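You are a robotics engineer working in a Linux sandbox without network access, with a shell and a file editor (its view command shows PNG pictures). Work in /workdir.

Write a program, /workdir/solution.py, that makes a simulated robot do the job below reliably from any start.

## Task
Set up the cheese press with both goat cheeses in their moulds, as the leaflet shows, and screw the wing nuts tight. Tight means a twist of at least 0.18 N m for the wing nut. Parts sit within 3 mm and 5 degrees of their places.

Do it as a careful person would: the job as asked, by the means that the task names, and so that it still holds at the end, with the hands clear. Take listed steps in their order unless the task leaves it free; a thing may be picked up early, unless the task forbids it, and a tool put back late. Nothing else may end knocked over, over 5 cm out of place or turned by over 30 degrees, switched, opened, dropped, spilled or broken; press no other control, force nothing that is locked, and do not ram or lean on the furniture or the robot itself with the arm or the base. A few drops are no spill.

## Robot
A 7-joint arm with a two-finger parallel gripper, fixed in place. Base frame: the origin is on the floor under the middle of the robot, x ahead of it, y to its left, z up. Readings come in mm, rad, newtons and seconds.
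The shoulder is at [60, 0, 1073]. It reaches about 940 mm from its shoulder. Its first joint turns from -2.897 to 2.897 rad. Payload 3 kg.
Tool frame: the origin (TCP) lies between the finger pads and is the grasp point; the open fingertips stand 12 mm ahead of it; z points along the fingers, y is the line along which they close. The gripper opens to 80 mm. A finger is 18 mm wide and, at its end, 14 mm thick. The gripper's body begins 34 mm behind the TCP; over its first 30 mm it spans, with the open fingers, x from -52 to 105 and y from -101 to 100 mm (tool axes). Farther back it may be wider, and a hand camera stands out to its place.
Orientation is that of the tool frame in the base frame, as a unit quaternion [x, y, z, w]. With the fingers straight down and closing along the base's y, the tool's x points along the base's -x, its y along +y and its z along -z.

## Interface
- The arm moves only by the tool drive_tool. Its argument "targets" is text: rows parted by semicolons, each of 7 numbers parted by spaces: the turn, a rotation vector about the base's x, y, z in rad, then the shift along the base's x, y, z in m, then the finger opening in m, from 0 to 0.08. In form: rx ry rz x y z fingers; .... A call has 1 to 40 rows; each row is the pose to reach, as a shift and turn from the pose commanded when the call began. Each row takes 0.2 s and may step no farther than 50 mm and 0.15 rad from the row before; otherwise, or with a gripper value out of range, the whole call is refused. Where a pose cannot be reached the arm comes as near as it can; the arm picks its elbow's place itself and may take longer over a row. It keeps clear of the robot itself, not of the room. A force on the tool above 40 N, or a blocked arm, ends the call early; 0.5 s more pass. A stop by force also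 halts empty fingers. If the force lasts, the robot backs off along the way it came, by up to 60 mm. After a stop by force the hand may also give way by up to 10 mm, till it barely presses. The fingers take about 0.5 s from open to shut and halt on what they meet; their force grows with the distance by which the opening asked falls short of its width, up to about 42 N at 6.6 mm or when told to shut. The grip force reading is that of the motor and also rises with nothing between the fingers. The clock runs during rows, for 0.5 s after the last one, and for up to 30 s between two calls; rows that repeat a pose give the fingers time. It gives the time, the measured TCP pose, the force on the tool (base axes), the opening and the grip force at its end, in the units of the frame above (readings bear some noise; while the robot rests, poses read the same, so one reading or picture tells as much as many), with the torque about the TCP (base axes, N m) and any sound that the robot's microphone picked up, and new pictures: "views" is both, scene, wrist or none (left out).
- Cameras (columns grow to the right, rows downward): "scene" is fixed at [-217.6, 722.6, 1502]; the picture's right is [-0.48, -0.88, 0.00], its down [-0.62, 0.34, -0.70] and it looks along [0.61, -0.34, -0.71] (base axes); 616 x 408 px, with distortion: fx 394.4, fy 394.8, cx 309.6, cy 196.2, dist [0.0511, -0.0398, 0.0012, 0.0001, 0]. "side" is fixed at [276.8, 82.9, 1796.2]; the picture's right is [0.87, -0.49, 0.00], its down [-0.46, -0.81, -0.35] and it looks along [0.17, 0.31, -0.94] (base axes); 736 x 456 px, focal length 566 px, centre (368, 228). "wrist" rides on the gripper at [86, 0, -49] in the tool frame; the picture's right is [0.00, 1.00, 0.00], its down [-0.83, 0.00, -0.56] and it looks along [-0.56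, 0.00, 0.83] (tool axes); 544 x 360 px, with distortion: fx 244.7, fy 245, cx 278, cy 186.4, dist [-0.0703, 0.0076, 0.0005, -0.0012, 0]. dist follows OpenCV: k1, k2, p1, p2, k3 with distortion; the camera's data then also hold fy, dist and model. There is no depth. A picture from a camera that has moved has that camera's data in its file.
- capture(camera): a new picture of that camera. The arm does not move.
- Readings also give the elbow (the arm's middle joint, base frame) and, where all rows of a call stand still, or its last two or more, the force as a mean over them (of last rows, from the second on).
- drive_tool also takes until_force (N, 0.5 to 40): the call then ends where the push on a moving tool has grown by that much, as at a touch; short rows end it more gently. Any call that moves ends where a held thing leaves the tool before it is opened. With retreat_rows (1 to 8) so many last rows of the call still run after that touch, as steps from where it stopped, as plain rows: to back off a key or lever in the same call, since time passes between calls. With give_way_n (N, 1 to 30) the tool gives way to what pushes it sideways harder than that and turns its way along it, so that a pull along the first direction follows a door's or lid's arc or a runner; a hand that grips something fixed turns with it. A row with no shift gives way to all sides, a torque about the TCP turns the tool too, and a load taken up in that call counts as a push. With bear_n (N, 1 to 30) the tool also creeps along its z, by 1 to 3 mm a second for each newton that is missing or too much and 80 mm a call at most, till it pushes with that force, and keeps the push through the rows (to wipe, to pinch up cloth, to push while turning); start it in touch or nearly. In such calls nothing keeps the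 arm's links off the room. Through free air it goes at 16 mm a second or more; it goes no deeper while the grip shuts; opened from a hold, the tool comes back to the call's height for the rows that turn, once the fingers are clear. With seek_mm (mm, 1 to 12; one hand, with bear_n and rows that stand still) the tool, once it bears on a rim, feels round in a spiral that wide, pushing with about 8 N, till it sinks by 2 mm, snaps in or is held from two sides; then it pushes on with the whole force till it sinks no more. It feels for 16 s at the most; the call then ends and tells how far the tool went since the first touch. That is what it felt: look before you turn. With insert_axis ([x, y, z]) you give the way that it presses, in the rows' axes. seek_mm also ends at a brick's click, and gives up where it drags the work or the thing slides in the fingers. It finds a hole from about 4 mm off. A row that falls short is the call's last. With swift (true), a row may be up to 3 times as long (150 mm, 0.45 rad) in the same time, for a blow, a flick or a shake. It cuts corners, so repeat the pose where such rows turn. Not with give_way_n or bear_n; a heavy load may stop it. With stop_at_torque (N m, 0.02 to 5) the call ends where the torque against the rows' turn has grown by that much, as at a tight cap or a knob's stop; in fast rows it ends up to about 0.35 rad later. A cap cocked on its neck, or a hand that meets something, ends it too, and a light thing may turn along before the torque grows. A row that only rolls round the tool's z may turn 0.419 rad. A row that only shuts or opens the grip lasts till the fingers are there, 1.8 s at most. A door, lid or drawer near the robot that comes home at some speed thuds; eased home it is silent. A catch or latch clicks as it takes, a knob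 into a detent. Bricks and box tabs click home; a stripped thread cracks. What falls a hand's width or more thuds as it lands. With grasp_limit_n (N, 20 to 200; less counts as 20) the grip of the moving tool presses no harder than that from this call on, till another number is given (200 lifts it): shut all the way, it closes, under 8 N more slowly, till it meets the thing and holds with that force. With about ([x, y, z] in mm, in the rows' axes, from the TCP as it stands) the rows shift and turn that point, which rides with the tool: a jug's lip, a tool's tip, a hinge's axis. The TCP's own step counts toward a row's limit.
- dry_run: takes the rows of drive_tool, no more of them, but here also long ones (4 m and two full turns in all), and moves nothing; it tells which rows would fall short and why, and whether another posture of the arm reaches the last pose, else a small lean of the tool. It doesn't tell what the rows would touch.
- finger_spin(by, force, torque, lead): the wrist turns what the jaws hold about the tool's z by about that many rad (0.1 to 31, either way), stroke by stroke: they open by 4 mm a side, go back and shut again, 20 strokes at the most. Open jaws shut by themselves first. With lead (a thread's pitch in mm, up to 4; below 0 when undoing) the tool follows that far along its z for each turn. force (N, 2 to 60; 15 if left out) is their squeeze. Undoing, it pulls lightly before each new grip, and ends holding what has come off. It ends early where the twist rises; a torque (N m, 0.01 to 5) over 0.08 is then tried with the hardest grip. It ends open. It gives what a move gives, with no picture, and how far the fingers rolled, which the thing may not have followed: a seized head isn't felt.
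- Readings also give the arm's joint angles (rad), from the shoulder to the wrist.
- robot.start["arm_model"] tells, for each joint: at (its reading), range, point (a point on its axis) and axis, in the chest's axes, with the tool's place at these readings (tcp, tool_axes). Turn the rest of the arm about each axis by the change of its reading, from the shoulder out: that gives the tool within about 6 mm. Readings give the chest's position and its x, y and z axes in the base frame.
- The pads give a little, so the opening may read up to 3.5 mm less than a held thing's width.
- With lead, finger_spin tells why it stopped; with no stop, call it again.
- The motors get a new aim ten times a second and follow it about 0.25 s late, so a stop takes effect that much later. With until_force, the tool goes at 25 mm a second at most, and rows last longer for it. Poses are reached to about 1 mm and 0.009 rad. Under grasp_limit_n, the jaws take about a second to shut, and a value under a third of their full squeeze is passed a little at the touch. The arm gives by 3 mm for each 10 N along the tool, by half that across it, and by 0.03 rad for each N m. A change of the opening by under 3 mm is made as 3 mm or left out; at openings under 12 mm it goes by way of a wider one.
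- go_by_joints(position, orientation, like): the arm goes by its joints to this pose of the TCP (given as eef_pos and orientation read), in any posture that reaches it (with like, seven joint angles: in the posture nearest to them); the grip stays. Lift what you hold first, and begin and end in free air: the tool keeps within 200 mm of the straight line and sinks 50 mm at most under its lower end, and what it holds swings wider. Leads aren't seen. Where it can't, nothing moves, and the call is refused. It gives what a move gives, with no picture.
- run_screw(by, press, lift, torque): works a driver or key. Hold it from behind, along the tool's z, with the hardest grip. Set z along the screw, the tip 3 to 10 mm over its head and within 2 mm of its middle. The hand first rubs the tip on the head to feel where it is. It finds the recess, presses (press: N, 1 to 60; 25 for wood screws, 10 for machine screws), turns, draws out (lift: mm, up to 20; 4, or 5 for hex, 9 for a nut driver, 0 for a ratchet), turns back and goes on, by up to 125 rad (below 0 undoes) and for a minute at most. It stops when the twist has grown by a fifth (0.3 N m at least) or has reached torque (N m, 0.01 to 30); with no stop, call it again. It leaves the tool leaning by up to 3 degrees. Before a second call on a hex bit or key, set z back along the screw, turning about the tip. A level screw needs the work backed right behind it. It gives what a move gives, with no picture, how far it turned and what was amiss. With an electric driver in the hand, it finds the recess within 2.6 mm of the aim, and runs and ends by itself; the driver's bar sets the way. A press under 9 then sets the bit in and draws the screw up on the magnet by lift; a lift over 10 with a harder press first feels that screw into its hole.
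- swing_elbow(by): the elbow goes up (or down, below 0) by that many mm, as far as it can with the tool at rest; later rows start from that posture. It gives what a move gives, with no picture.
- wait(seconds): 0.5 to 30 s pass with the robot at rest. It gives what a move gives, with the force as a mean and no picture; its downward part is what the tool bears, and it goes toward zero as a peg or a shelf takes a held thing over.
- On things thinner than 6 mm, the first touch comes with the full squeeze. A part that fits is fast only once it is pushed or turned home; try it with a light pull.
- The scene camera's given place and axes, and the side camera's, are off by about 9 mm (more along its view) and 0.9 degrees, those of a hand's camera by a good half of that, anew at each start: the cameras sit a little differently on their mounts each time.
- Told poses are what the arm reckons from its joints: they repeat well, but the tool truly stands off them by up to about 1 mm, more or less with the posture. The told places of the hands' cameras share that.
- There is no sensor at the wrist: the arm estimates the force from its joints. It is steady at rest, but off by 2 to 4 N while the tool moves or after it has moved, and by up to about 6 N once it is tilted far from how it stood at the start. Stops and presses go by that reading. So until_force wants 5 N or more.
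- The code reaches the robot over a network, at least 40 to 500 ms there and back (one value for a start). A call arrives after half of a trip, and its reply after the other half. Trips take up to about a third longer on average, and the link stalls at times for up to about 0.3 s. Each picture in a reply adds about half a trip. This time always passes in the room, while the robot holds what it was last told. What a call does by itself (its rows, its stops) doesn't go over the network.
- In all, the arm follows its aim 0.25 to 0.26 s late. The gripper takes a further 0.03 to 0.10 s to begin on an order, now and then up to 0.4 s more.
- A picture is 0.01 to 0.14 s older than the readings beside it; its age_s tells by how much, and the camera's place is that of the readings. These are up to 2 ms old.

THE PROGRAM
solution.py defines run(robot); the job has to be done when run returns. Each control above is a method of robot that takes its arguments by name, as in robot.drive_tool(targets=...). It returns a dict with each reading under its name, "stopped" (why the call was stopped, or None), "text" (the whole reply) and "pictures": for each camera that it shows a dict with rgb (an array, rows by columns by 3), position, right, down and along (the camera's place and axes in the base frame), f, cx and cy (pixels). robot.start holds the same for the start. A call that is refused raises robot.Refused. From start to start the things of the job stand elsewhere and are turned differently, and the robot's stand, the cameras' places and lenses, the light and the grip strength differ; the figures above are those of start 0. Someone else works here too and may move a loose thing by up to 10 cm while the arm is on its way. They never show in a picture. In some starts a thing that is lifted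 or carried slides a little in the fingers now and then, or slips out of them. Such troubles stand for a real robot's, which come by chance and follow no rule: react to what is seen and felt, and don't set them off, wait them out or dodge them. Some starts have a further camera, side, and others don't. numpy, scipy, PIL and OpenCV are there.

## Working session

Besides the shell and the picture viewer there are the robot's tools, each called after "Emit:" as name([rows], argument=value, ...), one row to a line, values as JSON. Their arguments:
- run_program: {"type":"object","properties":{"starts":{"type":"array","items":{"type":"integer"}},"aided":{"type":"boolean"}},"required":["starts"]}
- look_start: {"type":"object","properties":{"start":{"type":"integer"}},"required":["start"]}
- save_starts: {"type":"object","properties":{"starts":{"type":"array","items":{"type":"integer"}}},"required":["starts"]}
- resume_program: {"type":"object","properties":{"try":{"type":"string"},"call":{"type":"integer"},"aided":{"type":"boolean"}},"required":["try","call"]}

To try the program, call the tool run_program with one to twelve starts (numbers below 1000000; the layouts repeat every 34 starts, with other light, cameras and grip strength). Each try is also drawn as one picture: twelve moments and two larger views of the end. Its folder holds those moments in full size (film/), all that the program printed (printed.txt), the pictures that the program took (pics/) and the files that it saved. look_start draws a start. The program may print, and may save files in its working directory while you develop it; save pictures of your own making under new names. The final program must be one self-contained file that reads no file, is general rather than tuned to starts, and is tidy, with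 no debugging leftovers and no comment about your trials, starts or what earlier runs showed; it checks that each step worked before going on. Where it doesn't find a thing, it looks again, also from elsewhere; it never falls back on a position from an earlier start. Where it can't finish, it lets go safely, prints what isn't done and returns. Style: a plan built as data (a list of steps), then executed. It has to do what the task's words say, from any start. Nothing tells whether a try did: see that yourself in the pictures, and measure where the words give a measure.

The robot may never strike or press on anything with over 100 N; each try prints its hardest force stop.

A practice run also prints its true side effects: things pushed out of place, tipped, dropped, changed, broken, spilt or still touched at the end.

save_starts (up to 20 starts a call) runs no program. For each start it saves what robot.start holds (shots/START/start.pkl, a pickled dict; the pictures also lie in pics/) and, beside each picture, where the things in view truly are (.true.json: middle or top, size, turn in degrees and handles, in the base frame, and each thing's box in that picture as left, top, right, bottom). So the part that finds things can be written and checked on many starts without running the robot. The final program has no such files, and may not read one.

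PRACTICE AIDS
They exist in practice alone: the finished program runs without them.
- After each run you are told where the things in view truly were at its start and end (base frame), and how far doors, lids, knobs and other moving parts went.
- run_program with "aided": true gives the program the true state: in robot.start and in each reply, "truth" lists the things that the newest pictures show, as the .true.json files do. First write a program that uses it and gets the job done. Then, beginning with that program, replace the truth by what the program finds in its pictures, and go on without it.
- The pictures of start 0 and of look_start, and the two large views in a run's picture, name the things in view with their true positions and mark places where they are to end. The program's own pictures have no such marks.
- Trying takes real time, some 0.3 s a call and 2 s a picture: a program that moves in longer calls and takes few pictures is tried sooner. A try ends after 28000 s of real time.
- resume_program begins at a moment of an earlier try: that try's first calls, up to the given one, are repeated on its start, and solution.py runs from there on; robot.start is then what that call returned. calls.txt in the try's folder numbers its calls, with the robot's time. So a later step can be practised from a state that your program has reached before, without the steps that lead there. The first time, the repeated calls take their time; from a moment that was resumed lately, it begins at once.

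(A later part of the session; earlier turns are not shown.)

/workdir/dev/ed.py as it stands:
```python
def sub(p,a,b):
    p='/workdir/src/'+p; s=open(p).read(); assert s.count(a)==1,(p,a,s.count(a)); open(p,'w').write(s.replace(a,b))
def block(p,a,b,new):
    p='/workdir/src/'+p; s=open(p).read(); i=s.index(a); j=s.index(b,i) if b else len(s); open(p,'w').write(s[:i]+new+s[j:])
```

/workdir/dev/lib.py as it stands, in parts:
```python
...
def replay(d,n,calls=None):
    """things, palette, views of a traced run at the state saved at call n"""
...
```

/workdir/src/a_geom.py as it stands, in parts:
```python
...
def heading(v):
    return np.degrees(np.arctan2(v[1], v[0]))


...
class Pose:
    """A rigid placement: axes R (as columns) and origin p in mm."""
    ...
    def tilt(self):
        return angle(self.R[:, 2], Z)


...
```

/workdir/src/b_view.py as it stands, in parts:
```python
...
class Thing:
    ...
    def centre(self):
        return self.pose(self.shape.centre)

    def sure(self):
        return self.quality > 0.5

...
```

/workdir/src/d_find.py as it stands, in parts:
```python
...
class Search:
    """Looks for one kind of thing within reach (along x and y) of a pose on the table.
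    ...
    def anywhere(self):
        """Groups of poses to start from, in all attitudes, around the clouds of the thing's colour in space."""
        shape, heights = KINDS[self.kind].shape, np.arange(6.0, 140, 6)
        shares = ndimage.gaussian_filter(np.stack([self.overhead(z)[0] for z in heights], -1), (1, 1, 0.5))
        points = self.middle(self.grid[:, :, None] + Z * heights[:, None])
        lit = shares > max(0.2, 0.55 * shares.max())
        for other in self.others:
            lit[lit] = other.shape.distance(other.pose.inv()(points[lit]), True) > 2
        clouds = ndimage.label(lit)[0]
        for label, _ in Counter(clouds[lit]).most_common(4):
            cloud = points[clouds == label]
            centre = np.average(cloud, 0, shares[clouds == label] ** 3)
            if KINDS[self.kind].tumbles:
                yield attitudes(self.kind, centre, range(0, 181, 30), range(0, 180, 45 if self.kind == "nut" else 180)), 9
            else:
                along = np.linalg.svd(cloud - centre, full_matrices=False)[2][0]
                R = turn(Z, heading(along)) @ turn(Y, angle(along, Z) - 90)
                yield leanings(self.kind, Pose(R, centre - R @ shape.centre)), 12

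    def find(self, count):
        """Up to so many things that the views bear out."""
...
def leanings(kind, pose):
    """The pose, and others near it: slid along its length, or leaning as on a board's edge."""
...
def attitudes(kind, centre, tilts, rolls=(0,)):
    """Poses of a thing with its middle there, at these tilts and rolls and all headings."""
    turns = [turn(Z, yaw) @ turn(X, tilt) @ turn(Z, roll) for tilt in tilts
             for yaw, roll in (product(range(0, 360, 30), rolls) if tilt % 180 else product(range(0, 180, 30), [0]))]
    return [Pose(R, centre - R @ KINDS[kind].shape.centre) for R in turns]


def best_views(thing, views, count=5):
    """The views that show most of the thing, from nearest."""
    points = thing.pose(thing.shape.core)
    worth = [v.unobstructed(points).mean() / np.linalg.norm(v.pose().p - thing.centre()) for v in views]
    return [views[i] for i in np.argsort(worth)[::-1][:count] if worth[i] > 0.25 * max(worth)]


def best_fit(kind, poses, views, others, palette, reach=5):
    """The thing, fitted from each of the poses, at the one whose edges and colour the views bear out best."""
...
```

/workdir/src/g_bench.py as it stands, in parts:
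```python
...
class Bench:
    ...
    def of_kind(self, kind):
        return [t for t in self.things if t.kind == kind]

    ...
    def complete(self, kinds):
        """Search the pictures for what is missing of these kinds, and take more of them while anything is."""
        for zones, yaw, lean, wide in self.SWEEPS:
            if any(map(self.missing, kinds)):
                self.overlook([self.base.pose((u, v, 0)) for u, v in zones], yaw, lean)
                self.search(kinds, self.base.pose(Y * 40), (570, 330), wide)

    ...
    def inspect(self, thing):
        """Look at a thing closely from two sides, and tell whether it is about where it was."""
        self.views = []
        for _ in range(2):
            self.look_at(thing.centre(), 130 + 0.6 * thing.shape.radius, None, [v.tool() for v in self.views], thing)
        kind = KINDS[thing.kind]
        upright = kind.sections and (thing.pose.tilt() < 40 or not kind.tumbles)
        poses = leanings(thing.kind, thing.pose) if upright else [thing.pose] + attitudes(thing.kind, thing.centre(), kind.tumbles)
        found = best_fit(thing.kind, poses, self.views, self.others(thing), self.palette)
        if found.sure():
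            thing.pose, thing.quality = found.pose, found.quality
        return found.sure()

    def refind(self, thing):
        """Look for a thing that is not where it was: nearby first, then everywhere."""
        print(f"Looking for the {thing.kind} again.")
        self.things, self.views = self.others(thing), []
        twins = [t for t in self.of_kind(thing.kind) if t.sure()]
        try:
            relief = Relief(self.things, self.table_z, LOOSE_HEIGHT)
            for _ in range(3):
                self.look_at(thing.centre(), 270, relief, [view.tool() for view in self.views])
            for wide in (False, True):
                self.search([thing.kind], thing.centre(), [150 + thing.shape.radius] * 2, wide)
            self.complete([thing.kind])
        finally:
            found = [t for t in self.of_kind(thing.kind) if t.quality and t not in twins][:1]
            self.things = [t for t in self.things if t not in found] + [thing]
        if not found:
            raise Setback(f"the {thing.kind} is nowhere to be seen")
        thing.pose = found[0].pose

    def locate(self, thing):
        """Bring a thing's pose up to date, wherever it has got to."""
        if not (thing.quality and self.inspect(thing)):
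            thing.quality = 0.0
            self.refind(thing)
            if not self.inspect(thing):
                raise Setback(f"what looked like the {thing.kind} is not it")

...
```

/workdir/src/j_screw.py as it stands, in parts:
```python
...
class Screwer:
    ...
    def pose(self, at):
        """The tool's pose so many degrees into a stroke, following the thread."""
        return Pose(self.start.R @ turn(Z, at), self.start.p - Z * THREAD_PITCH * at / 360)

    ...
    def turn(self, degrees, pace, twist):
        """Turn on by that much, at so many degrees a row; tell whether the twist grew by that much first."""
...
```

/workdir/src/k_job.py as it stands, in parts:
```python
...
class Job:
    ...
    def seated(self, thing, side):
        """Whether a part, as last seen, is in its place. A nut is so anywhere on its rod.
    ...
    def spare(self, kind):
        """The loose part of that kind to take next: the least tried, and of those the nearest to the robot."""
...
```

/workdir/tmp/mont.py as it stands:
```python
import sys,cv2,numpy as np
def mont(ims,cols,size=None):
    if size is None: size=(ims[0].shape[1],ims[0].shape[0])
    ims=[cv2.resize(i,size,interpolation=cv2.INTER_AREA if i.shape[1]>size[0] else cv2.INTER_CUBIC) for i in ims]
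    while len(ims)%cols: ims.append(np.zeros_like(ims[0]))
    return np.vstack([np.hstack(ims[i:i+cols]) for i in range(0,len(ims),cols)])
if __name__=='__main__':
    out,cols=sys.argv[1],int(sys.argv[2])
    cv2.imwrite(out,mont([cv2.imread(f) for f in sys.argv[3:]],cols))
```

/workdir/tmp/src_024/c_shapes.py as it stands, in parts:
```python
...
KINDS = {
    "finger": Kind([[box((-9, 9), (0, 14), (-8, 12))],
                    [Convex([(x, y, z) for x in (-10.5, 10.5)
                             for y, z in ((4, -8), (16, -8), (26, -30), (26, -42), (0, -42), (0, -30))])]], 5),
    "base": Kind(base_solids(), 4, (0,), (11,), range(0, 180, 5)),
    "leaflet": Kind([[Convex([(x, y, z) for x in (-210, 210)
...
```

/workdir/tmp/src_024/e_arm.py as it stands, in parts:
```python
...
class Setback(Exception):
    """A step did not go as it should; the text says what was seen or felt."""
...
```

```bash
cd /workdir && cat src/k_job.py src/z_run.py dev/trace.py dev/full.py dev/lib.py dev/ed.py dev/sum.py
```

```text
# ---------------------------------------------------------------- the job

LEVELS = {"pan": 15.0, "mould": 18.5, "cheese": 23.0, "follower": 57.0, "bar": 97.0, "nut": ROD_TOP - 5}
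SPANS = {"pan": 0.0, "mould": SEAT_X, "cheese": SEAT_X, "follower": SEAT_X, "bar": 0.0, "nut": ROD_X}
FILLINGS = ("cheese", "follower")


class Job:
    """The steps of setting up the press. Each one checks its result and raises a Setback if it is amiss."""

    def __init__(self, robot):
        self.hand = Hand(robot)
        self.bench = Bench(self.hand)
        self.mover, self.screwer = Mover(self.bench), Screwer(self.bench)
        self.parts, self.tries = {}, Counter()

    def survey(self):
        self.bench.survey()

    def seat(self, kind, side):
        """The place of a part in the press; what goes into a mould follows that mould."""
        base = self.bench.base.pose
        seat = Pose(base.R, base((side * SPANS[kind], 0, LEVELS[kind])))
        if kind in FILLINGS:
            seat.p[:2] = self.parts["mould", side].pose(Z * MOULD_H)[:2]
        return seat

    def goal(self, kind, side):
        spins = (0, 180) if kind in ("pan", "bar") else range(0, 360, 15)
        guide = self.parts["mould", side] if kind in FILLINGS else self.bench.base
        leeway = {"cheese": dict(drop=45.0, press=0.0, force=6.0), "follower": dict(drop=10.0),
                  "nut": dict(slack=2.0, press=0.0)}
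        return Goal(lambda: [self.seat(kind, side) @ Pose(turn(Z, spin)) for spin in spins], [guide], **leeway.get(kind, {}))

    def seated(self, thing, side):
        """Whether a part, as last seen, is in its place. A nut is so anywhere on its rod.

        The rod and the mould hold nut and cheese straighter than the pictures can tell."""
        seat = self.seat(thing.kind, side)
        off = seat.inv()(thing.centre()) - thing.shape.centre
        askew = angle(thing.pose.R[:, 0], seat.R[:, 0]) if thing.kind in ("pan", "bar") else 0
        low = off[2] < 2.5 if thing.kind == "nut" else abs(off[2]) < 3
        level = thing.pose.tilt() < (25 if thing.kind in ("cheese", "nut") else 7)
        return np.hypot(*off[:2]) < 3 and low and level and min(askew, 180 - askew) < 4

    def spare(self, kind):
        """The loose part of that kind to take next: the least tried, and of those the nearest to the robot."""
        def loose():
            return [t for t in self.bench.of_kind(kind) if t not in self.parts.values()]
        if not loose():
            self.bench.complete([kind])
        if not loose():
            raise Setback(f"no {kind} is to be seen")
        return min(loose(), key=lambda t: (self.tries[t], np.linalg.norm(t.pose.p - self.hand.arm.shoulder)))

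    def stages(self, thing):
        """Goals on the way for a part that can't go straight to its place: turned toward upright, or only moved."""
        tilt = thing.pose.tilt()
        if tilt < (40 if thing.kind == "nut" else 135):
            yield self.mover.rest(thing, [np.eye(3)])
        if thing.kind != "nut" and tilt > 135:
            yield self.mover.rest(thing, [turn(X, 90) @ turn(Z, a) for a in range(0, 360, 30)])
        if thing.kind == "nut" and tilt > 40:
            yield self.mover.rest(thing, [turn(X, 90) @ turn(Z, a + roll) for a in (0, 180) for roll in (-NUT_ROLL, NUT_ROLL)])
        yield self.mover.rest(thing, [thing.pose.R])

    def place(self, kind, side):
        """Bring a part into its place, unless it is there; after a setback, its twin is tried first."""
        if not self.bench.base.sure():
            self.bench.locate(self.bench.base)
        if kind in FILLINGS and not (("mould", side) in self.parts and self.parts["mould", side].sure()):
            self.place("mould", side)
        thing = self.parts.pop((kind, side), None) or self.spare(kind)
        self.tries[thing] += 1
        for _ in range(6):
            self.bench.locate(thing)
            if self.seated(thing, side):
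                break
            final = self.goal(kind, side)
            goal, grip = self.mover.choose(thing, chain([final], self.stages(thing)))
            if goal is None:
                self.mover.shove(thing)
                continue
            self.mover.take(thing, grip)
            self.mover.put(goal)
            if goal is final and (self.bench.refit(thing, 3.0, ()) or 0) > 0.5 and self.seated(thing, side):
                break
        else:
            raise Setback(f"the {kind} does not stay in its place")
        self.parts[kind, side] = thing

    def gap(self, side):
        """See to it that the nut is on its rod, and tell how far it is above the top of a level bar."""
        self.place("nut", side)
        return self.bench.base.pose.inv()(self.parts["nut", side].pose.p)[2] - LEVELS["bar"] - BAR_H

    def run_down(self, side):
        """Screw a nut down till it meets the bar, but no farther: alone it would only tip the bar."""
        gap = self.gap(side)
        while gap > 1.5:
            nut = self.parts["nut", side]
            self.screwer.seize(nut)
            stiff = self.screwer.turn(360 * gap / THREAD_PITCH, 18, 0.7)
            self.screwer.release(nut)
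            before, gap = gap, self.gap(side)
            if gap > max(1.5, before - 0.7):
                raise Setback("the nut is stiff on its rod" if stiff else "the nut does not go down its rod")

    def tighten(self, side):
        self.run_down(side)
        nut = self.parts["nut", side]
        self.screwer.seize(nut)
        twist = self.screwer.tighten()
        self.screwer.release(nut)
        print(f"The nut took a twist of {twist:.2f} N m.")

    def check(self):
        """Look at the finished press from three sides. The followers' height vouches for the hidden cheeses."""
        bench = self.bench
        views = []
        for _ in range(3):
            views.append(bench.look_at(bench.base.pose(Z * 80), 220, None, [view.tool() for view in views]))
        for (kind, side), thing in self.parts.items():
            if kind != "cheese":
                fit([thing], views, bench.others(thing), (3, 2, 1.4, 1, 1), hold=10)
                shows = support(thing, views, bench.others(thing))[0] > 0.35 and self.seated(thing, side)
                if not (shows or (bench.inspect(thing) and self.seated(thing, side))):
                    raise Setback(f"the {kind} is not in its place")

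    def withdraw(self):
        hand = self.hand
        hand.line(hand.pose.shifted(Z * np.clip(self.bench.table_z + 220 - hand.pose.p[2], 1, 100)), 20)


# ---------------------------------------------------------------- the plan

HANDS = {-1: "left", 1: "right"}
PLAN = [
    ("find the press and its parts", Job.survey),
    ("set the pan on the base", Job.place, "pan", 0),
    *[(f"stand the {HANDS[side]} mould in the pan", Job.place, "mould", side) for side in SIDES],
    *[(f"put a cheese into the {HANDS[side]} mould", Job.place, "cheese", side) for side in SIDES],
    *[(f"put a follower on the {HANDS[side]} cheese", Job.place, "follower", side) for side in SIDES],
    ("lay the bar over the rods", Job.place, "bar", 0),
    *[(f"set a wing nut on the {HANDS[side]} rod", Job.place, "nut", side) for side in SIDES],
    *[(f"run the {HANDS[side]} nut down to the bar", Job.run_down, side) for side in SIDES],
    *[(f"tighten the {HANDS[side]} nut", Job.tighten, side) for side in reversed(SIDES)],
    ("check the finished press", Job.check),
]
ATTEMPTS = 5


def guarded(robot, what, action, *arguments):
    """Carry out an action, and tell whether it went without a setback."""
    try:
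        action(*arguments)
        return True
    except (Setback, robot.Refused) as setback:
        print(f"Trying to {what}: {setback}.")
        return False


def run(robot):
    job = Job(robot)
    for number, (what, action, *arguments) in enumerate(PLAN):
        for _ in range(ATTEMPTS):
            if guarded(robot, what, action, job, *arguments):
                break
            guarded(robot, "free the hand", job.mover.recover)
        else:
            print("Not done:", "; ".join(step[0] for step in PLAN[number:]))
            break
    else:
        print("The press is set up and both nuts are tight.")
    guarded(robot, "lift the hand clear", job.withdraw)


# ---- dev only: record every call, log, checkpoints
import pickle as _pk, time as _tm, sys as _sys, os as _os
_LOG=open('log.txt','w'); _T0=_tm.time()
def log(*a):
    print('%4.0f'%(_tm.time()-_T0),*a,file=_LOG,flush=True)
def f1(v): return '['+' '.join('%.1f'%x for x in np.ravel(v))+']'
def fp(a,b):
    s=a.step_to(b); return 'd'+f1(s[3:])+' r'+f1(np.degrees(s[:3]))
class Rec:
    def __init__(s,robot,n=0):
        s.robot,s.start,s.Refused,s.n,s.tape,s.truth=robot,robot.start,robot.Refused,n,[('start',{},robot.start)],[]
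    def __getattr__(s,name):
        def call(**k):
            s.n+=1
            r=getattr(s.robot,name)(**k); s.tape.append((name,k,r))
            if r.get('truth'): s.truth=r['truth']
            o={a:b for a,b in k.items() if a!='targets'}
            rows=k['targets'].count(';')+1 if 'targets' in k else ''
            if 'eef_pos' in r: log(f'#{s.n}',name[:5],rows,o or '','t%.0f'%r['time_s'],f1(r['eef_pos']),'F'+f1(r['wrist_force']),'M%.2f'%r['moment'][2],'w%.1f g%.1f'%(r['grip_width'],r['gripper_force']),'q3 %.2f q7 %.2f'%(r['joint angles'][2],r['joint angles'][6]),r['stopped'] or '',*[f'{a}={r[a]}' for a in r if 'sound' in a])
            return r
        return call
    def save(s): _pk.dump(s.tape,open('tape.pkl','wb'))
_NAMES={'cheese press base':'base','whey pan':'pan','cheese mould':'mould','fresh goat cheese':'cheese','wooden follower':'follower','pressure bar':'bar','wing nut':'nut'}
def versus(rec,t):
    c=[x for x in rec.truth if _NAMES.get(x['name'])==t.kind]
    if not c: return ''
    x=min(c,key=lambda x:np.linalg.norm(x['centre']-t.centre()))
    return 'err'+f1(t.centre()-x['centre'])+' tilt %.1f/%d'%(t.pose.tilt(),x['tilt'])
def save_state(rec,job,name,**extra):
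    bench=job.bench; h=bench.hand
    _pk.dump(dict(n=rec.n,start={k:v for k,v in rec.start.items() if k!='pictures'},things=[(t.kind,t.pose.R,t.pose.p,t.quality,False) for t in bench.things],parts={k:bench.things.index(t) for k,t in job.parts.items() if t in bench.things},mount=(h.mount.error.R,h.mount.error.p),bias=(h.bias.R,h.bias.p),opening=h.opening,green=bench.palette.green,tints=bench.palette.tints,table_z=bench.table_z,**extra),open(f'state_{name}.pkl','wb'))

def load_state(robot,path):
    S=_pk.load(open(path,'rb')); rec=Rec(robot,S['n']); rec.start=S['start']; job=Job(rec); hand=job.hand; hand.mount.error=Pose(*S['mount']); hand.bias=Pose(*S['bias']); hand.opening=S['opening']; hand.read(robot.start)
    bench=job.bench; bench.palette.green,bench.palette.tints,bench.table_z=S['green'],S['tints'],S['table_z']
    for k,R,p,q,fx in S['things']:
        t=Thing(k,Pose(R,p)); t.quality=q; bench.things.append(t)
    bench.base=bench.of_kind('base')[0]
    job.parts={k:bench.things[i] for k,i in S.get('parts',{}).items()}
    if 'parts' not in S:
        for t,x in zip(bench.things,S['things']):
            if x[4]: job.parts[t.kind,0 if t.kind in('pan','bar') else int(np.sign(bench.base.pose.inv()(t.pose.p)[0]))]=t
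    return rec,job,S
def _wrap(cls,name,before=None,after=None):
    f=getattr(cls,name)
    def g(self,*a,**k):
        x=before(self,*a,**k) if before else None
        r=f(self,*a,**k)
        if after: after(self,x,r,*a,**k)
        return r
    setattr(cls,name,g)
def _att(t): return 'tilt %.0f roll %.0f'%(t.pose.tilt(),np.degrees(np.arcsin(t.pose.R[2,0])))
_wrap(Bench,'inspect',lambda s,t:t.pose,lambda s,p0,r,t:log('INSPECT',t.kind,r,'q%.2f'%t.quality,f1(t.centre()),fp(p0,t.pose),_att(t),versus(s.hand.robot,t)))
_wrap(Bench,'refit',lambda s,t,*a:t.pose,lambda s,p0,r,t,*a:log('REFIT',t.kind,r and 'q%.2f'%r,fp(p0,t.pose),versus(s.hand.robot,t)))
_wrap(Bench,'refind',None,lambda s,x,r,t:log('REFOUND',t.kind,'q%.2f'%t.quality,f1(t.centre()),_att(t)))
_wrap(Bench,'survey',None,lambda s,x,r:log('SURVEY','mount',fp(Pose(),s.hand.mount.error),'base',f1(s.base.pose.p),' '.join('%s:%.2f'%(t.kind[:4],t.quality) for t in s.things)))
_wrap(Mover,'choose',None,lambda s,x,r,t,goals:log('NOCHOICE',t.kind) if r[0] is None else log('CHOOSE',t.kind,'final' if r[0].guides else 'rest','w%.0f o%.0f c%.1f %s lean %.0f'%(r[1].width,r[1].opening,r[1].cost,'makeshift'*r[1].makeshift,angle((t.pose@r[1].pose).R[:,2],-Z))))
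_wrap(Mover,'examine',lambda s:s.in_hand,lambda s,h0,r:log('EXAM','q%.2f'%s.held.quality,fp(h0,s.in_hand)))
_wrap(Mover,'let_go',lambda s,seat:log('LETGO gap %.1f'%((s.hand.pose@s.in_hand).p[2]-seat.p[2]),'lean %.0f'%angle(s.hand.pose.R[:,2],-Z)))
_wrap(Job,'gap',None,lambda s,x,r,side:log('GAP',side,'%.2f'%r))
_wrap(Setback,'__init__',lambda s,*a:log('SETBACK',*a))
_wrap(Job,'seated',None,lambda s,x,r,t,side:log('SEATED',t.kind,side,r,'q%.2f'%t.quality,f1(s.seat(t.kind,side).inv()(t.centre())-t.shape.centre),'tilt %.1f'%t.pose.tilt()) if np.linalg.norm(s.seat(t.kind,side).p-t.pose.p)<25 else None)
_wrap(Screwer,'tighten',lambda s:s.hand.robot.n,lambda s,n,r:log('TIGHT %.2f'%r,'calls',s.hand.robot.n-n))

_wrap(Bench,'go',None,lambda s,x,r,goal,*a,**k:log('SHORT',fp(s.hand.pose,goal)) if np.linalg.norm(s.hand.pose.p-goal.p)>2.5 or np.linalg.norm(s.hand.pose.step_to(goal)[:3])>0.025 else None)

_run=run
def run(robot):
    rec=Rec(robot); jobs=[]
    init=Job.__init__
    def keep(s,r): init(s,r); jobs.append(s)
    Job.__init__=keep
    g=guarded
    def traced(robot,what,action,*a):
        log('STEP',what,'call',rec.n)
        if jobs[0].bench.base and not jobs[0].mover.held: save_state(rec,jobs[0],str(rec.n),step=what)
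        return g(robot,what,action,*a)
    globals()['guarded']=traced
    try: _run(rec)
    except Exception:
        import traceback; print(traceback.format_exc()[-900:])
    log('END',[(t['name'][-4:],t['centre'],t['tilt']) for t in rec.truth]); rec.save()
import sys,pickle,glob,time; sys.path[:0]=['/workdir/dev','/workdir/tmp']
exec(compile(''.join(open(f).read() for f in sorted(glob.glob('/workdir/src/[a-y]_*.py'))),'all','exec'))
from mont import mont
np.set_printoptions(precision=3,suppress=True,linewidth=200)
def draw(things,view,s=4,crop=None,others=(),r=1):
    im=cv2.resize(view.rgb[...,::-1].astype(np.uint8),None,fx=s,fy=s,interpolation=cv2.INTER_CUBIC); al=[]
    for t in things:
        c=Contour(t,view,others); al.append(c.uv)
        for u in (c.uv+.5)*s-.5: cv2.circle(im,(int(round(u[0])),int(round(u[1]))),r,(0,0,255),-1)
    if crop:
        al=np.vstack(al)
        if len(al)==0: return im[:100,:100]*0
        c=(al.min(0)+al.max(0))/2*s; h=int((al.max(0)-al.min(0)).max()*s/2+crop*s)
        im=cv2.getRectSubPix(im,(2*h,2*h),tuple(map(float,c)))
    return im
def dataset(f,GT={}):
    if not GT: GT.update(pickle.load(open('/workdir/tmp/gt.pkl','rb')))
    D=pickle.load(open(f,'rb')); M=Mount(); M.error=Pose().nudged(GT[f][0])
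    return [View(p,M,80) for n,p,t in D],[Thing(k,Pose(R,p)) for k,R,p,q,t in GT[f][1]],M
FILES=sorted(glob.glob('/workdir/runs/00[56]_start*/data.pkl'))
def replay(d,n,calls=None):
    """things, palette, views of a traced run at the state saved at call n"""
    T=pickle.load(open(f'/workdir/runs/{d}/tape.pkl','rb')); S=pickle.load(open(f'/workdir/runs/{d}/state_{n}.pkl','rb'))
    M=Mount(); M.error=Pose(*S['mount']); P=Palette(); P.green=S['green']; P.tints=dict(P.TINTS,table=(S['tints']['table'][0],P.TINTS['table'][1]))
    V={i:View(T[i][2]['pictures']['wrist'],M,T[i][2].get('grip_width') or T[i-1][2].get('grip_width',80)) for i in (calls or range(1,n+1)) if 'wrist' in (T[i][2].get('pictures') or {})}
    th=[]
    for k,R,p,q,_ in S['things']:
        t=Thing(k,Pose(R,p)); t.quality=q; th.append(t)
    return th,P,V,T
class Tape:
    """replays a traced run's replies"""
    class Refused(Exception): pass
    def __init__(s,d): s.T=pickle.load(open(f'/workdir/runs/{d}/tape.pkl','rb')); s.start=s.T[0][2]; s.n=0
    def __getattr__(s,name):
        def call(**k):
            s.n+=1; assert s.T[s.n][0]==name,(s.n,name); return s.T[s.n][2]
        return call
def sub(p,a,b):
    p='/workdir/src/'+p; s=open(p).read(); assert s.count(a)==1,(p,a,s.count(a)); open(p,'w').write(s.replace(a,b))
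def block(p,a,b,new):
    p='/workdir/src/'+p; s=open(p).read(); i=s.index(a); j=s.index(b,i) if b else len(s); open(p,'w').write(s[:i]+new+s[j:])
# summary of runs: python3 dev/sum.py 024
import sys,glob,re,pickle,numpy as np
for d in sorted(glob.glob(f'/workdir/runs/{sys.argv[1]}_start*'),key=lambda d:int(d.split('start')[1])):
    if len(sys.argv)>2 and d.split('start')[1] not in sys.argv[2:]: continue
    P=open(d+'/printed.txt').read().strip().split('\n')
    try: L=open(d+'/log.txt').read()
    except Exception: L=''
    print('==',d.split('/')[-1],'calls',L.count(' #'),'40N',L.count('limit at 40'),'short',L.count('SHORT'),'cheese g',re.findall(r'drive 4  t\d+.* w4[3-6]\.\d g([0-9.]+)',L)[:4],'twists',re.findall(r'twist of ([0-9.]+)','\n'.join(P)),'DONE' if 'is set up' in P[-1] else 'NOT DONE')
    for l in P:
        if 'took a twist' not in l and 'is set up' not in l: print('    ',l.replace('Trying to ','').replace('; the commanded pose is now the measured one','')[:150])
```

```bash
cd /workdir && grep -v '#' runs/024_start4/log.txt | tail -40 | cut -c1-220; ls runs/024_start4 | head -40; grep -n '#22[0-9]\|#23[0-9]\|#24[0-9]' runs/024_start4/log.txt | cut -c1-150
```

```text
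 900 CHOOSE nut final w45 o65 c4.3  lean 0
 906 REFIT nut q0.82 d[0.3 0.0 -0.4] r[0.1 -0.7 -0.7] err[0.0 1.1 0.0] tilt 90.4/90
 925 EXAM q0.83 d[1.0 -0.1 -0.4] r[-1.0 0.3 -0.2]
 925 REFIT base None d[0.0 0.0 0.0] r[0.0 0.0 0.0] err[-0.8 1.6 0.0] tilt 0.1/0
 929 LETGO gap 0.5 lean 89
 933 REFIT nut q0.93 d[-0.0 -0.3 0.0] r[-0.3 1.0 -0.1] err[-0.6 1.3 0.1] tilt 1.1/0
 933 SEATED nut -1 True q0.83 [0.2 0.2 0.0] tilt 1.1
 933 STEP set a wing nut on the right rod call 196
 945 INSPECT nut True q0.76 [608.8 -549.8 749.5] d[0.6 -0.3 1.4] r[-0.4 1.1 -0.7] tilt 89 roll -17 err[-0.2 1.2 0.5] tilt 89.5/90
 949 CHOOSE nut rest w13 o33 c1.9 makeshift lean 15
 955 REFIT nut q0.86 d[0.3 0.1 -0.4] r[0.2 0.5 0.2] err[0.1 1.3 0.2] tilt 89.1/90
 968 EXAM q0.83 d[-0.6 0.4 0.1] r[-1.1 -1.6 -1.4]
 974 LETGO gap 0.0 lean 16
 985 INSPECT nut True q0.80 [602.2 -427.6 757.2] d[1.1 -0.4 -0.3] r[-0.3 0.2 -1.4] tilt 90 roll -18 err[-0.8 1.4 0.2] tilt 89.7/90
 988 CHOOSE nut final w45 o65 c4.5  lean 0
 995 REFIT nut q0.84 d[0.1 -0.1 0.2] r[0.4 -0.6 -0.1] err[-0.7 1.4 0.2] tilt 90.3/90
1013 EXAM q0.81 d[0.2 0.6 -0.4] r[-0.3 -0.2 -0.7]
1013 REFIT base None d[0.0 0.0 0.0] r[0.0 0.0 0.0] err[-0.8 1.6 0.0] tilt 0.1/0
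1017 LETGO gap 0.2 lean 90
1020 REFIT nut q0.44 d[-0.6 -0.8 -0.3] r[0.0 -0.0 -4.0] err[-0.3 0.7 0.7] tilt 0.1/0
1030 INSPECT nut True q0.62 [600.9 -289.7 869.6] d[2.1 0.4 -0.9] r[1.6 -9.3 -33.0] tilt 9 roll -5 err[-0.1 1.3 -0.4] tilt 9.3/0
1030 SEATED nut 1 False q0.62 [0.2 -0.4 -1.3] tilt 9.3
1033 CHOOSE nut final w20 o40 c1.8  lean 0
1038 REFIT nut q0.75 d[-1.7 0.2 -0.2] r[0.6 8.8 -3.7] err[0.0 1.4 -0.4] tilt 0.9/0
1045 SETBACK the nut did not come up with the hand
1045 STEP free the hand call 226
1047 STEP set a wing nut on the right rod call 228
1205 SETBACK the nut is nowhere to be seen
1205 STEP free the hand call 243
1219 STEP set a wing nut on the right rod call 245
1371 SETBACK the nut is nowhere to be seen
1371 STEP free the hand call 266
1385 STEP set a wing nut on the right rod call 268
1518 SETBACK the nut is nowhere to be seen
1518 STEP free the hand call 283
1533 STEP set a wing nut on the right rod call 285
1660 SETBACK the nut is nowhere to be seen
1660 STEP free the hand call 306
1674 STEP lift the hand clear call 308
1675 END [('base', [601.0, -189.0, 802.0], 0), (' pan', [600.0, -188.0, 764.0], 0), ('ould', [601.0, -146.0, 786.0], 0), ('eese', [602.0, -146.0, 780.0], 0), ('ower', [599.0, -146.0, 817.0], 0), ('ould', [599.0, -230.0, 
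calls.txt
film
film.png
log.txt
pics
printed.txt
solution.py
state_109.pkl
state_111.pkl
state_115.pkl
state_131.pkl
state_14.pkl
state_146.pkl
state_159.pkl
state_167.pkl
state_183.pkl
state_196.pkl
state_228.pkl
state_243.pkl
state_245.pkl
state_266.pkl
state_268.pkl
state_28.pkl
state_283.pkl
state_285.pkl
state_306.pkl
state_308.pkl
state_37.pkl
state_50.pkl
state_64.pkl
state_82.pkl
state_94.pkl
tape.pkl
337:1020 #220 drive 5 {'views': 'wrist'} t668 [600.7 -292.1 923.5] F[1.0 -3.1 -0.5] M0.46 w54.4 g0.0 q3 0.08 q7 0.78 
339:1024 #221 drive 18 {'views': 'wrist'} t673 [627.0 -304.2 936.1] F[0.5 -0.5 -1.3] M0.37 w80.0 g0.1 q3 -0.09 q7 -0.03 
340:1028 #222 drive 18 {'views': 'wrist'} t677 [623.3 -297.4 937.1] F[-1.0 -1.1 0.8] M0.20 w80.0 g0.0 q3 0.19 q7 -1.68 
344:1038 #223 drive 11 {'views': 'wrist'} t685 [602.0 -289.7 909.1] F[1.7 1.8 -0.2] M0.13 w40.0 g0.1 q3 0.30 q7 -2.34 
346:1040 #224 drive 7 {'until_force': 8} t688 [601.2 -288.6 867.9] F[0.2 0.0 1.0] M0.25 w40.0 g0.0 q3 0.25 q7 -2.22 
347:1043 #225 drive 2 {'grasp_limit_n': 200} t689 [601.3 -288.6 868.0] F[0.7 0.1 0.5] M0.23 w19.5 g19.4 q3 0.25 q7 -2.22 
348:1045 #226 drive 5  t690 [602.0 -289.0 888.9] F[0.2 0.6 0.9] M0.21 w0.0 g16.1 q3 0.25 q7 -2.23 stopped in row 5: the held thing left the tool; the 
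351:1046 #227 drive 2  t692 [602.0 -288.9 888.8] F[0.3 0.6 0.8] M0.21 w30.1 g0.0 q3 0.25 q7 -2.23 
352:1047 #228 drive 2  t693 [601.6 -288.8 889.8] F[0.2 0.6 0.2] M0.18 w30.1 g0.0 q3 0.26 q7 -2.23 
354:1050 #229 drive 7 {'views': 'wrist'} t695 [604.0 -355.6 926.4] F[0.8 0.6 0.0] M0.18 w80.0 g0.0 q3 0.21 q7 -2.10 
355:1054 #230 drive 13 {'views': 'wrist'} t699 [495.5 -297.2 905.2] F[0.8 1.3 1.3] M0.20 w80.0 g0.1 q3 0.13 q7 -1.30 
356:1059 #231 drive 17 {'views': 'wrist'} t703 [614.5 -271.0 936.6] F[0.0 1.5 -1.0] M0.38 w80.0 g0.1 q3 -0.04 q7 0.37 
357:1111 #232 drive 23 {'views': 'wrist'} t736 [538.6 -306.0 1048.8] F[0.7 1.9 1.3] M0.06 w80.0 g0.0 q3 0.03 q7 -1.56 
358:1115 #233 drive 10 {'views': 'wrist'} t739 [486.0 -531.7 1048.2] F[-0.2 0.2 0.6] M0.21 w80.0 g0.0 q3 -0.09 q7 -1.51 
359:1119 #234 drive 16 {'views': 'wrist'} t743 [580.2 -62.6 1049.1] F[1.0 -0.8 0.6] M0.12 w80.0 g0.0 q3 0.25 q7 -1.61 
360:1165 #235 drive 23 {'views': 'wrist'} t771 [285.4 8.6 1084.0] F[1.5 0.2 0.8] M0.15 w80.0 g0.0 q3 0.20 q7 0.88 
361:1169 #236 drive 10 {'views': 'wrist'} t774 [218.7 162.4 1084.9] F[-0.3 -0.4 3.0] M0.10 w80.0 g0.0 q3 0.38 q7 0.66 
362:1171 #237 swing  {'by': 200} t776 [218.8 162.3 1085.0] F[0.9 0.1 1.7] M0.23 w80.0 g0.1 q3 0.35 q7 0.69 
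363:1173 #238 swing  {'by': 200} t778 [218.8 162.3 1085.0] F[0.8 0.1 1.8] M0.22 w80.0 g0.0 q3 0.35 q7 0.69 
364:1175 #239 swing  {'by': 200} t780 [218.8 162.3 1085.0] F[0.8 0.1 1.8] M0.21 w80.0 g0.0 q3 0.35 q7 0.69 
365:1180 #241 drive 13 {'views': 'wrist'} t784 [524.3 222.3 1048.0] F[-1.3 0.5 0.6] M0.20 w80.0 g0.0 q3 0.41 q7 0.67 
366:1185 #242 drive 18 {'views': 'wrist'} t789 [415.8 -291.2 1055.6] F[0.0 2.3 -0.3] M0.06 w80.0 g0.0 q3 -0.10 q7 0.80 
367:1188 #243 drive 10 {'views': 'wrist'} t792 [642.4 -357.9 1054.3] F[-0.8 2.0 0.9] M0.03 w80.0 g0.0 q3 -0.06 q7 0.67 
370:1218 #244 drive 2  t810 [642.2 -357.9 1054.5] F[-0.7 2.1 0.8] M0.02 w80.0 g0.1 q3 -0.06 q7 0.67 
371:1219 #245 drive 2  t811 [642.3 -358.0 1055.6] F[0.0 1.5 0.6] M0.10 w80.0 g0.1 q3 -0.06 q7 0.67 
373:1224 #246 drive 14 {'views': 'wrist'} t815 [614.6 -270.9 937.2] F[1.7 0.8 -0.2] M0.30 w80.0 g0.0 q3 0.05 q7 0.39 
374:1229 #247 drive 18 {'views': 'wrist'} t819 [614.1 -370.8 920.5] F[-0.3 1.9 -0.1] M0.26 w80.0 g0.1 q3 0.27 q7 -1.39 
375:1233 #248 drive 11 {'views': 'wrist'} t822 [495.8 -297.6 905.1] F[-1.6 0.7 3.4] M0.29 w80.0 g0.2 q3 0.28 q7 -1.16 
376:1270 #249 drive 13 {'views': 'wrist'} t844 [539.3 -306.2 1048.8] F[-0.6 1.2 -0.6] M0.10 w80.0 g0.0 q3 0.36 q7 -1.55 
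```

```bash
cd /workdir && grep -v '#' runs/020_start6/log.txt | tail -25 | cut -c1-220; ls runs/020_start6 | head -40; grep -n '#15[0-9]\|#16[0-9]' runs/020_start6/log.txt | cut -c1-130; cat tmp/f2.py
```

```text
 635 STEP free the hand call 130
 636 SETBACK the nut can't be put down as it is held
 642 STEP set a wing nut on the left rod call 133
 654 INSPECT nut True q0.75 [802.8 297.0 758.6] d[0.8 -2.3 0.9] r[15.1 12.1 -0.1] tilt 90 roll 19 err[0.8 1.0 1.6] tilt 90.4/90
 656 CHOOSE nut final w45 o65 c4.8  lean 5
 664 REFIT nut q0.87 d[-0.1 -0.3 -0.5] r[-0.9 -1.1 0.4] err[0.7 0.7 1.2] tilt 90.0/90
 690 SHORT d[-88.2 26.8 -76.4] r[-93.1 -40.3 13.6]
 690 EXAM q0.87 d[0.4 -0.0 -1.2] r[-0.2 0.2 0.5]
 690 REFIT base q0.84 d[-0.8 -0.6 -0.3] r[0.0 0.0 -0.0] err[0.4 0.4 0.6] tilt 0.0/0
 692 STEP free the hand call 145
 693 SETBACK the nut can't be put down as it is held
 695 STEP set a wing nut on the left rod call 147
 722 REFOUND nut q0.46 [595.6 405.9 748.9] tilt 115 roll 5
 743 INSPECT nut False q0.46 [595.6 405.9 748.9] d[0.0 0.0 0.0] r[0.0 0.0 0.0] tilt 115 roll 5 err[-5.4 1.9 -9.1] tilt 115.2/55
 743 SETBACK what looked like the nut is not it
 743 STEP free the hand call 152
 746 STEP set a wing nut on the left rod call 154
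 760 INSPECT nut False q0.31 [680.2 475.6 749.2] d[0.0 0.0 0.0] r[0.0 0.0 0.0] tilt 156 roll -18 err[79.2 71.6 -8.8] tilt 155.8/55
 772 SETBACK the nut is nowhere to be seen
 772 STEP free the hand call 159
 774 STEP set a wing nut on the left rod call 161
 786 SETBACK the nut is nowhere to be seen
 786 STEP free the hand call 164
 788 STEP lift the hand clear call 166
 789 END [('base', [585.0, 325.0, 802.0], 0), (' pan', [586.0, 325.0, 764.0], 0), ('ould', [617.0, 296.0, 786.0], 0), ('eese', [618.0, 294.0, 780.0], 0), ('ower', [618.0, 296.0, 817.0], 0), ('ould', [556.0, 355.0, 786.0]
calls.txt
film
film.png
log.txt
pics
printed.txt
solution.py
state_102.pkl
state_11.pkl
state_133.pkl
state_154.pkl
state_159.pkl
state_161.pkl
state_164.pkl
state_166.pkl
state_22.pkl
state_33.pkl
state_44.pkl
state_55.pkl
state_67.pkl
state_78.pkl
state_90.pkl
tape.pkl
250: 711 #150 drive 18 {'views': 'wrist'} t477 [450.5 374.2 927.5] F[-0.1 0.0 1.8] M-0.05 w79.8 g0.1 q3 -0.75 q7 0.21 
252: 734 #151 drive 16 {'views': 'wrist'} t492 [616.4 425.0 814.3] F[-1.5 0.0 0.0] M0.12 w79.8 g0.1 q3 -0.39 q7 -0.84 
253: 740 #152 drive 18 {'views': 'wrist'} t496 [609.9 433.9 846.7] F[-2.8 -0.5 1.3] M0.15 w79.8 g0.1 q3 -0.67 q7 0.84 
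257: 745 #153 drive 2  t499 [609.9 433.9 846.8] F[-2.7 -0.4 1.1] M0.15 w79.8 g0.0 q3 -0.67 q7 0.84 
258: 746 #154 drive 5  t501 [609.6 434.0 890.7] F[-1.5 0.2 0.7] M0.12 w79.8 g0.0 q3 -0.68 q7 0.85 
260: 751 #155 drive 14 {'views': 'wrist'} t504 [684.4 477.9 820.7] F[-0.1 -0.1 0.3] M0.07 w79.8 g0.2 q3 -0.49 q7 -0.18 
261: 758 #156 drive 27 {'views': 'wrist'} t511 [657.4 459.8 815.0] F[0.7 -0.1 1.4] M0.13 w79.8 g0.1 q3 -0.03 q7 -2.81 
263: 764 #157 drive 8 {'views': 'wrist'} t515 [692.0 456.8 934.3] F[-0.1 -0.5 1.0] M-0.12 w79.8 g0.1 q3 -0.05 q7 -2.87 
264: 768 #158 drive 15 {'views': 'wrist'} t519 [663.2 380.4 910.2] F[0.1 -0.3 1.2] M0.04 w79.8 g0.1 q3 -0.27 q7 -1.75 
265: 772 #159 drive 18 {'views': 'wrist'} t523 [617.0 456.4 924.2] F[-0.9 0.5 1.0] M-0.08 w79.8 g0.0 q3 -0.65 q7 0.12 
268: 773 #160 drive 2  t524 [617.1 456.3 924.1] F[-1.1 0.5 1.0] M-0.09 w79.8 g0.1 q3 -0.65 q7 0.12 
269: 774 #161 drive 2  t526 [616.9 456.1 925.2] F[-0.3 0.5 0.5] M-0.08 w79.8 g0.1 q3 -0.65 q7 0.12 
271: 777 #162 drive 7 {'views': 'wrist'} t528 [584.7 457.3 922.7] F[-1.6 0.5 1.1] M0.15 w79.8 g0.1 q3 -0.58 q7 0.19 
272: 782 #163 drive 18 {'views': 'wrist'} t532 [630.7 381.4 911.3] F[-0.9 0.1 1.7] M-0.04 w79.8 g0.1 q3 -0.36 q7 -1.64 
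273: 786 #164 drive 17 {'views': 'wrist'} t536 [648.5 480.5 911.3] F[0.1 -0.6 -0.1] M-0.01 w79.8 g0.1 q3 -0.04 q7 -3.15 
276: 787 #165 drive 2  t538 [648.5 480.5 911.6] F[0.0 -0.6 -0.1] M-0.01 w79.8 g0.0 q3 -0.04 q7 -3.15 
277: 788 #166 drive 2  t538 [649.5 480.6 912.7] F[-0.4 -1.1 -0.1] M-0.04 w79.8 g0.0 q3 -0.04 q7 -3.15 
279: 789 #167 drive 4  t540 [648.5 480.1 960.9] F[-0.9 0.0 0.1] M-0.08 w79.8 g0.0 q3 -0.03 q7 -3.15 
# survey replay on tapes: search with the recorded far views, compare with truth
import sys; sys.path.insert(0,'/workdir/dev')
import lib,re,os
from lib import *
NM={'cheese press base':'base','whey pan':'pan','cheese mould':'mould','fresh goat cheese':'cheese','wooden follower':'follower','pressure bar':'bar','wing nut':'nut'}
for d in sys.argv[1:]:
    d=os.path.basename(d); L=open(f'runs/{d}/log.txt').read(); n=int(re.search(r'STEP set the pan on the base call (\d+)',L).group(1))
    th,P,V,T=replay(d,n); views=list(V.values())[:7]; truth=[x for r in T[1:9] for x in r[2].get('truth',[])]
    b=Bench.__new__(Bench); b.palette,b.views,b.table_z,b.base=P,views,740.,th[0]; th[0].quality=.8; b.things=[th[0]]; t0=time.time()
    fit([th[0]],list(V.values()),reaches=(3,2,1.5,1,1),mount=views[0].mount)
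    b.search(INVENTORY,b.base.pose(Y*40),(570,330)); out=[]
    for t in b.things[1:]:
        c=[np.linalg.norm(x['centre']-t.centre()) for x in truth if NM.get(x['name'])==t.kind]
        if t.quality<0.58 or (c and min(c)>3.5): out.append('%s q%.2f e%.1f'%(t.kind,t.quality,min(c) if c else 0))
    print(d,'%.0fs'%(time.time()-t0),[k for k in INVENTORY if b.missing(k)],out,flush=True)
```

```bash
cd /workdir && cat > tmp/w1.py <<'EOF'
import sys; sys.path.insert(0,'/workdir/dev')
from lib import *
def test(d,n,calls,kind,near,which=None):
    th,P,V,T=replay(d,n,calls); views=list(V.values())
    t=min([x for x in th if x.kind==kind],key=lambda x:np.linalg.norm(x.centre()-near))
    others=[x for x in th if x is not t]
    for x in others: x.quality=max(x.quality,.6)
    mid=Pose(turn(Z,heading(th[0].pose.R[:,0])),(near[0],near[1],740))
    for wide in (False,True):
        t0=time.time()
        f=Search(kind,views,others,P,mid,[150+t.shape.radius]*2,wide).find(1)
        print(d,kind,'wide',wide,'%.0fs'%(time.time()-t0),[(x.centre().round(1),round(x.pose.tilt()),round(x.quality,2)) for x in f],'want',near,flush=True)
test('024_start4',228,[229,230,231],'nut',np.array([601,-291,870.]))
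test('024_start4',228,[232,233,234,235,236,241,242,243],'nut',np.array([601,-291,870.]))
test('020_start6',133,[148,149,150],'nut',np.array([601,404,758.]))
test('020_start6',133,[157,158,159],'nut',np.array([601,404,758.]))
test('020_start6',133,[162,163,164],'nut',np.array([601,404,758.]))
test('024_start4',228,[229,230,231],'bar',np.array([600,-188,844.]))
test('024_start4',228,[232,233,234,235,236,241,242,243],'bar',np.array([600,-188,844.]))
test('024_start4',228,[232,233,234,235,236,241,242,243],'follower',np.array([599,-146,817.]))
EOF
OMP_NUM_THREADS=2 python3 tmp/w1.py
```

```text
024_start4 nut wide False 14s [] want [ 601. -291.  870.]
024_start4 nut wide True 14s [(array([ 599.3, -289.9,  869.5]), 1, np.float64(0.69))] want [ 601. -291.  870.]
024_start4 nut wide False 4s [] want [ 601. -291.  870.]
024_start4 nut wide True 16s [(array([ 599.6, -289.6,  868. ]), 1, np.float64(0.66))] want [ 601. -291.  870.]
020_start6 nut wide False 8s [(array([604.6, 406.2, 755.7]), 163, np.float64(0.38))] want [601. 404. 758.]
020_start6 nut wide True 15s [(array([600.3, 405.3, 760.3]), 59, np.float64(0.61))] want [601. 404. 758.]
020_start6 nut wide False 1s [(array([600.7, 401.1, 750.3]), 140, np.float64(0.63))] want [601. 404. 758.]
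020_start6 nut wide True 5s [(array([598.2, 405.8, 768.5]), 56, np.float64(0.76))] want [601. 404. 758.]
020_start6 nut wide False 1s [(array([604.1, 410.3, 755.6]), 172, np.float64(0.63))] want [601. 404. 758.]
020_start6 nut wide True 5s [(array([507.3, 308.3, 799.9]), 61, np.float64(0.86))] want [601. 404. 758.]
024_start4 bar wide False 15s [(array([ 778.1, -158.6,  747. ]), 7, np.float64(0.37))] want [ 600. -188.  844.]
024_start4 bar wide True 3s [(array([ 602.1, -106.6,  843.8]), 1, np.float64(0.65))] want [ 600. -188.  844.]
024_start4 bar wide False 22s [] want [ 600. -188.  844.]
024_start4 bar wide True 12s [(array([ 609.7, -189.1,  832.4]), 7, np.float64(0.43))] want [ 600. -188.  844.]
024_start4 follower wide False 17s [] want [ 599. -146.  817.]
024_start4 follower wide True 19s [] want [ 599. -146.  817.]
```

```bash
cd /workdir && cat > tmp/e1.py <<'EOF'
import sys; sys.path.insert(0,'dev')
from ed import *
sub('d_find.py','''yield attitudes(self.kind, centre, range(0, 181, 30), range(0, 180, 45 if self.kind == "nut" else 180)), 9''','''yield all_attitudes(self.kind, centre), 9''')
sub('d_find.py','''def best_views(''','''def all_attitudes(kind, centre):
    return attitudes(kind, centre, range(0, 181, 30), range(0, 180, 45 if kind == "nut" else 180))


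def best_views(''')
block('g_bench.py','''        kind = KINDS[thing.kind]
        upright''','''    def refind''','''        kind, centre = KINDS[thing.kind], thing.centre()
        upright = kind.sections and (thing.pose.tilt() < 40 or not kind.tumbles)
        likely = leanings(thing.kind, thing.pose) if upright else [thing.pose] + attitudes(thing.kind, centre, kind.tumbles)
        for poses in [likely] + [all_attitudes(thing.kind, centre)] * bool(kind.tumbles):
            found = best_fit(thing.kind, poses, self.views, self.others(thing), self.palette)
            if found.sure():
                thing.pose, thing.quality = found.pose, found.quality
                return True
        return False

''')
block('k_job.py','''    def spare(''','''    def stages''','''    def spare(self, kind, side):
        """The loose part of that kind to take next: one that has dropped into this place, else the least tried."""
        bench, seat = self.bench, self.seat(kind, side)
        if all(t in self.parts.values() for t in bench.of_kind(kind)):
            bench.complete([kind])
        loose = [t for t in bench.of_kind(kind) if t not in self.parts.values()]
        if not loose:
            raise Setback(f"no {kind} is to be seen")
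        for thing in (t for t in loose if not t.quality):
            if np.hypot(*(thing.pose.p - seat.p)[:2]) < 40:
                thing.pose = seat
                bench.inspect(thing)
            if not thing.sure():
                bench.locate(thing)
        return min(loose, key=lambda t: (not self.seated(t, side), self.tries[t],
                                         np.linalg.norm(t.pose.p - self.hand.arm.shoulder)))

''')
sub('k_job.py','self.spare(kind)\n','self.spare(kind, side)\n')
EOF
python3 tmp/e1.py; grep -v '#' runs/020_start33/log.txt | sed -n '/lay the bar/,$p' | cut -c1-200 | head -60; cat mk.sh; ls dev
```

```text
 438 STEP lay the bar over the rods call 88
 450 INSPECT bar True q0.87 [425.8 742.7 760.2] d[0.4 -0.7 1.1] r[0.8 -0.5 -0.1] tilt 28 roll -3 err[1.8 -0.3 2.2] tilt 28.4/27
 461 CHOOSE bar rest w32 o46 c28.0 makeshift lean 25
 481 REFIT bar q0.84 d[-0.0 -0.2 -0.3] r[-0.1 -0.1 0.1] err[1.8 -0.5 1.8] tilt 28.4/27
 489 SETBACK the fingers closed to 0 mm on the bar, not to 32 mm
 489 STEP free the hand call 96
 492 STEP lay the bar over the rods call 98
 502 INSPECT bar False q0.87 [425.8 742.5 759.8] d[0.0 0.0 0.0] r[0.0 0.0 0.0] tilt 28 roll -2 err[-19.2 -42.5 12.8] tilt 28.4/0
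 520 REFOUND bar q0.82 [446.8 785.0 748.6] tilt 1 roll 0
 530 INSPECT bar True q0.77 [446.3 784.3 749.2] d[-0.9 -1.6 0.7] r[-7.7 2.7 -0.1] tilt 7 roll 0 err[1.3 -0.7 2.2] tilt 7.2/0
 542 NOCHOICE bar
 556 REFIT bar q0.88 d[-0.4 0.1 -0.0] r[1.9 -0.7 0.1] err[0.8 -0.8 2.2] tilt 5.1/0
 576 INSPECT bar True q0.54 [432.3 820.5 753.3] d[2.2 -13.1 5.2] r[-26.5 10.3 -1.0] tilt 34 roll -0 err[-2.7 1.5 6.3] tilt 33.6/0
 585 NOCHOICE bar
 606 REFIT bar q0.74 d[0.5 -1.0 -0.8] r[-3.5 1.1 -0.1] err[-2.0 0.9 5.2] tilt 37.3/0
 622 INSPECT bar False q0.54 [482.2 828.6 752.2] d[0.0 0.0 0.0] r[0.0 0.0 0.0] tilt 37 roll -0 err[41.2 6.6 5.2] tilt 37.3/0
 638 REFOUND bar q0.72 [441.9 821.6 747.7] tilt 2 roll -0
 651 INSPECT bar True q0.78 [441.4 821.7 748.0] d[-0.5 0.0 0.3] r[-0.0 -0.6 -0.4] tilt 2 roll 0 err[0.4 -0.3 1.0] tilt 1.8/0
 661 NOCHOICE bar
 667 SETBACK the bar lies where the fingers can't take it
 667 STEP free the hand call 124
 679 STEP lay the bar over the rods call 126
 687 INSPECT bar True q0.69 [441.4 821.5 748.0] d[0.0 -0.1 -0.1] r[0.2 0.1 0.3] tilt 2 roll 0 err[0.4 -0.5 1.0] tilt 2.0/0
 697 NOCHOICE bar
 701 SETBACK the bar lies where the fingers can't take it
 701 STEP free the hand call 128
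 713 STEP lay the bar over the rods call 130
 723 INSPECT bar True q0.72 [441.8 821.5 748.1] d[0.4 -0.0 0.1] r[-0.0 0.1 0.0] tilt 2 roll 0 err[0.8 -0.5 1.1] tilt 1.9/0
 732 NOCHOICE bar
 735 SETBACK the bar lies where the fingers can't take it
 735 STEP free the hand call 132
 746 STEP lay the bar over the rods call 134
 755 INSPECT bar True q0.74 [441.5 821.8 747.9] d[-0.3 0.3 -0.2] r[-0.1 -0.0 -0.2] tilt 2 roll 0 err[0.5 -0.2 0.9] tilt 1.8/0
 765 NOCHOICE bar
 768 SETBACK the bar lies where the fingers can't take it
 768 STEP free the hand call 136
 780 STEP lift the hand clear call 138
 782 END [('base', [552.0, 373.0, 802.0], 0), (' pan', [552.0, 373.0, 764.0], 0), ('ould', [578.0, 340.0, 786.0], 0), ('eese', [526.0, 406.0, 780.0], 0), ('ower', [527.0, 407.0, 817.0], 0), ('ould', [
#!/bin/bash
cd /workdir; cat dev/trace.py $1 > tmp/main.py; ./build.sh tmp/main.py; (cd tmp; python3 -c "import sys; sys.path.insert(0,'..'); import solution"); date -u
ba.py
collect.py
cover.py
dbg.py
dims.py
dims2.py
ed.py
exp1.py
exp2.py
exp3.py
exp4.py
exp5.py
exp6.py
exp7.py
exp8.py
exp9.py
full.py
gt.py
handfit.py
lib.py
mock.py
ortho.py
sum.py
trace.py
```

Emit:
look_start(start=33)

```text
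time_s: 0.0
eef_pos: [307.1, 463.4, 1026.2]
orientation: [0.0, 1.0, 0.0, 0.001]
wrist_force: [0.0, 0.0, 0.0]
moment: [0.0, 0.0, 0.0]
grip_width: 79.9
gripper_force: 0.1
joint angles: [1.063, -0.017, 0.017, 2.211, -0.002, 0.948, 1.082]
elbow: [96.0, 68.2, 1390.0]
chest position: [-0.0, 0.1, 1073.1]
chest axes: [[1.0, 0.0004, 0.0], [-0.0004, 1.0, 0.0], [0.0, 0.0, 1.0]]
pictures: runs/025_start33/pics/000_scene.png, runs/025_start33/pics/000_wrist.png, runs/025_start33/pics/000_side.png
```

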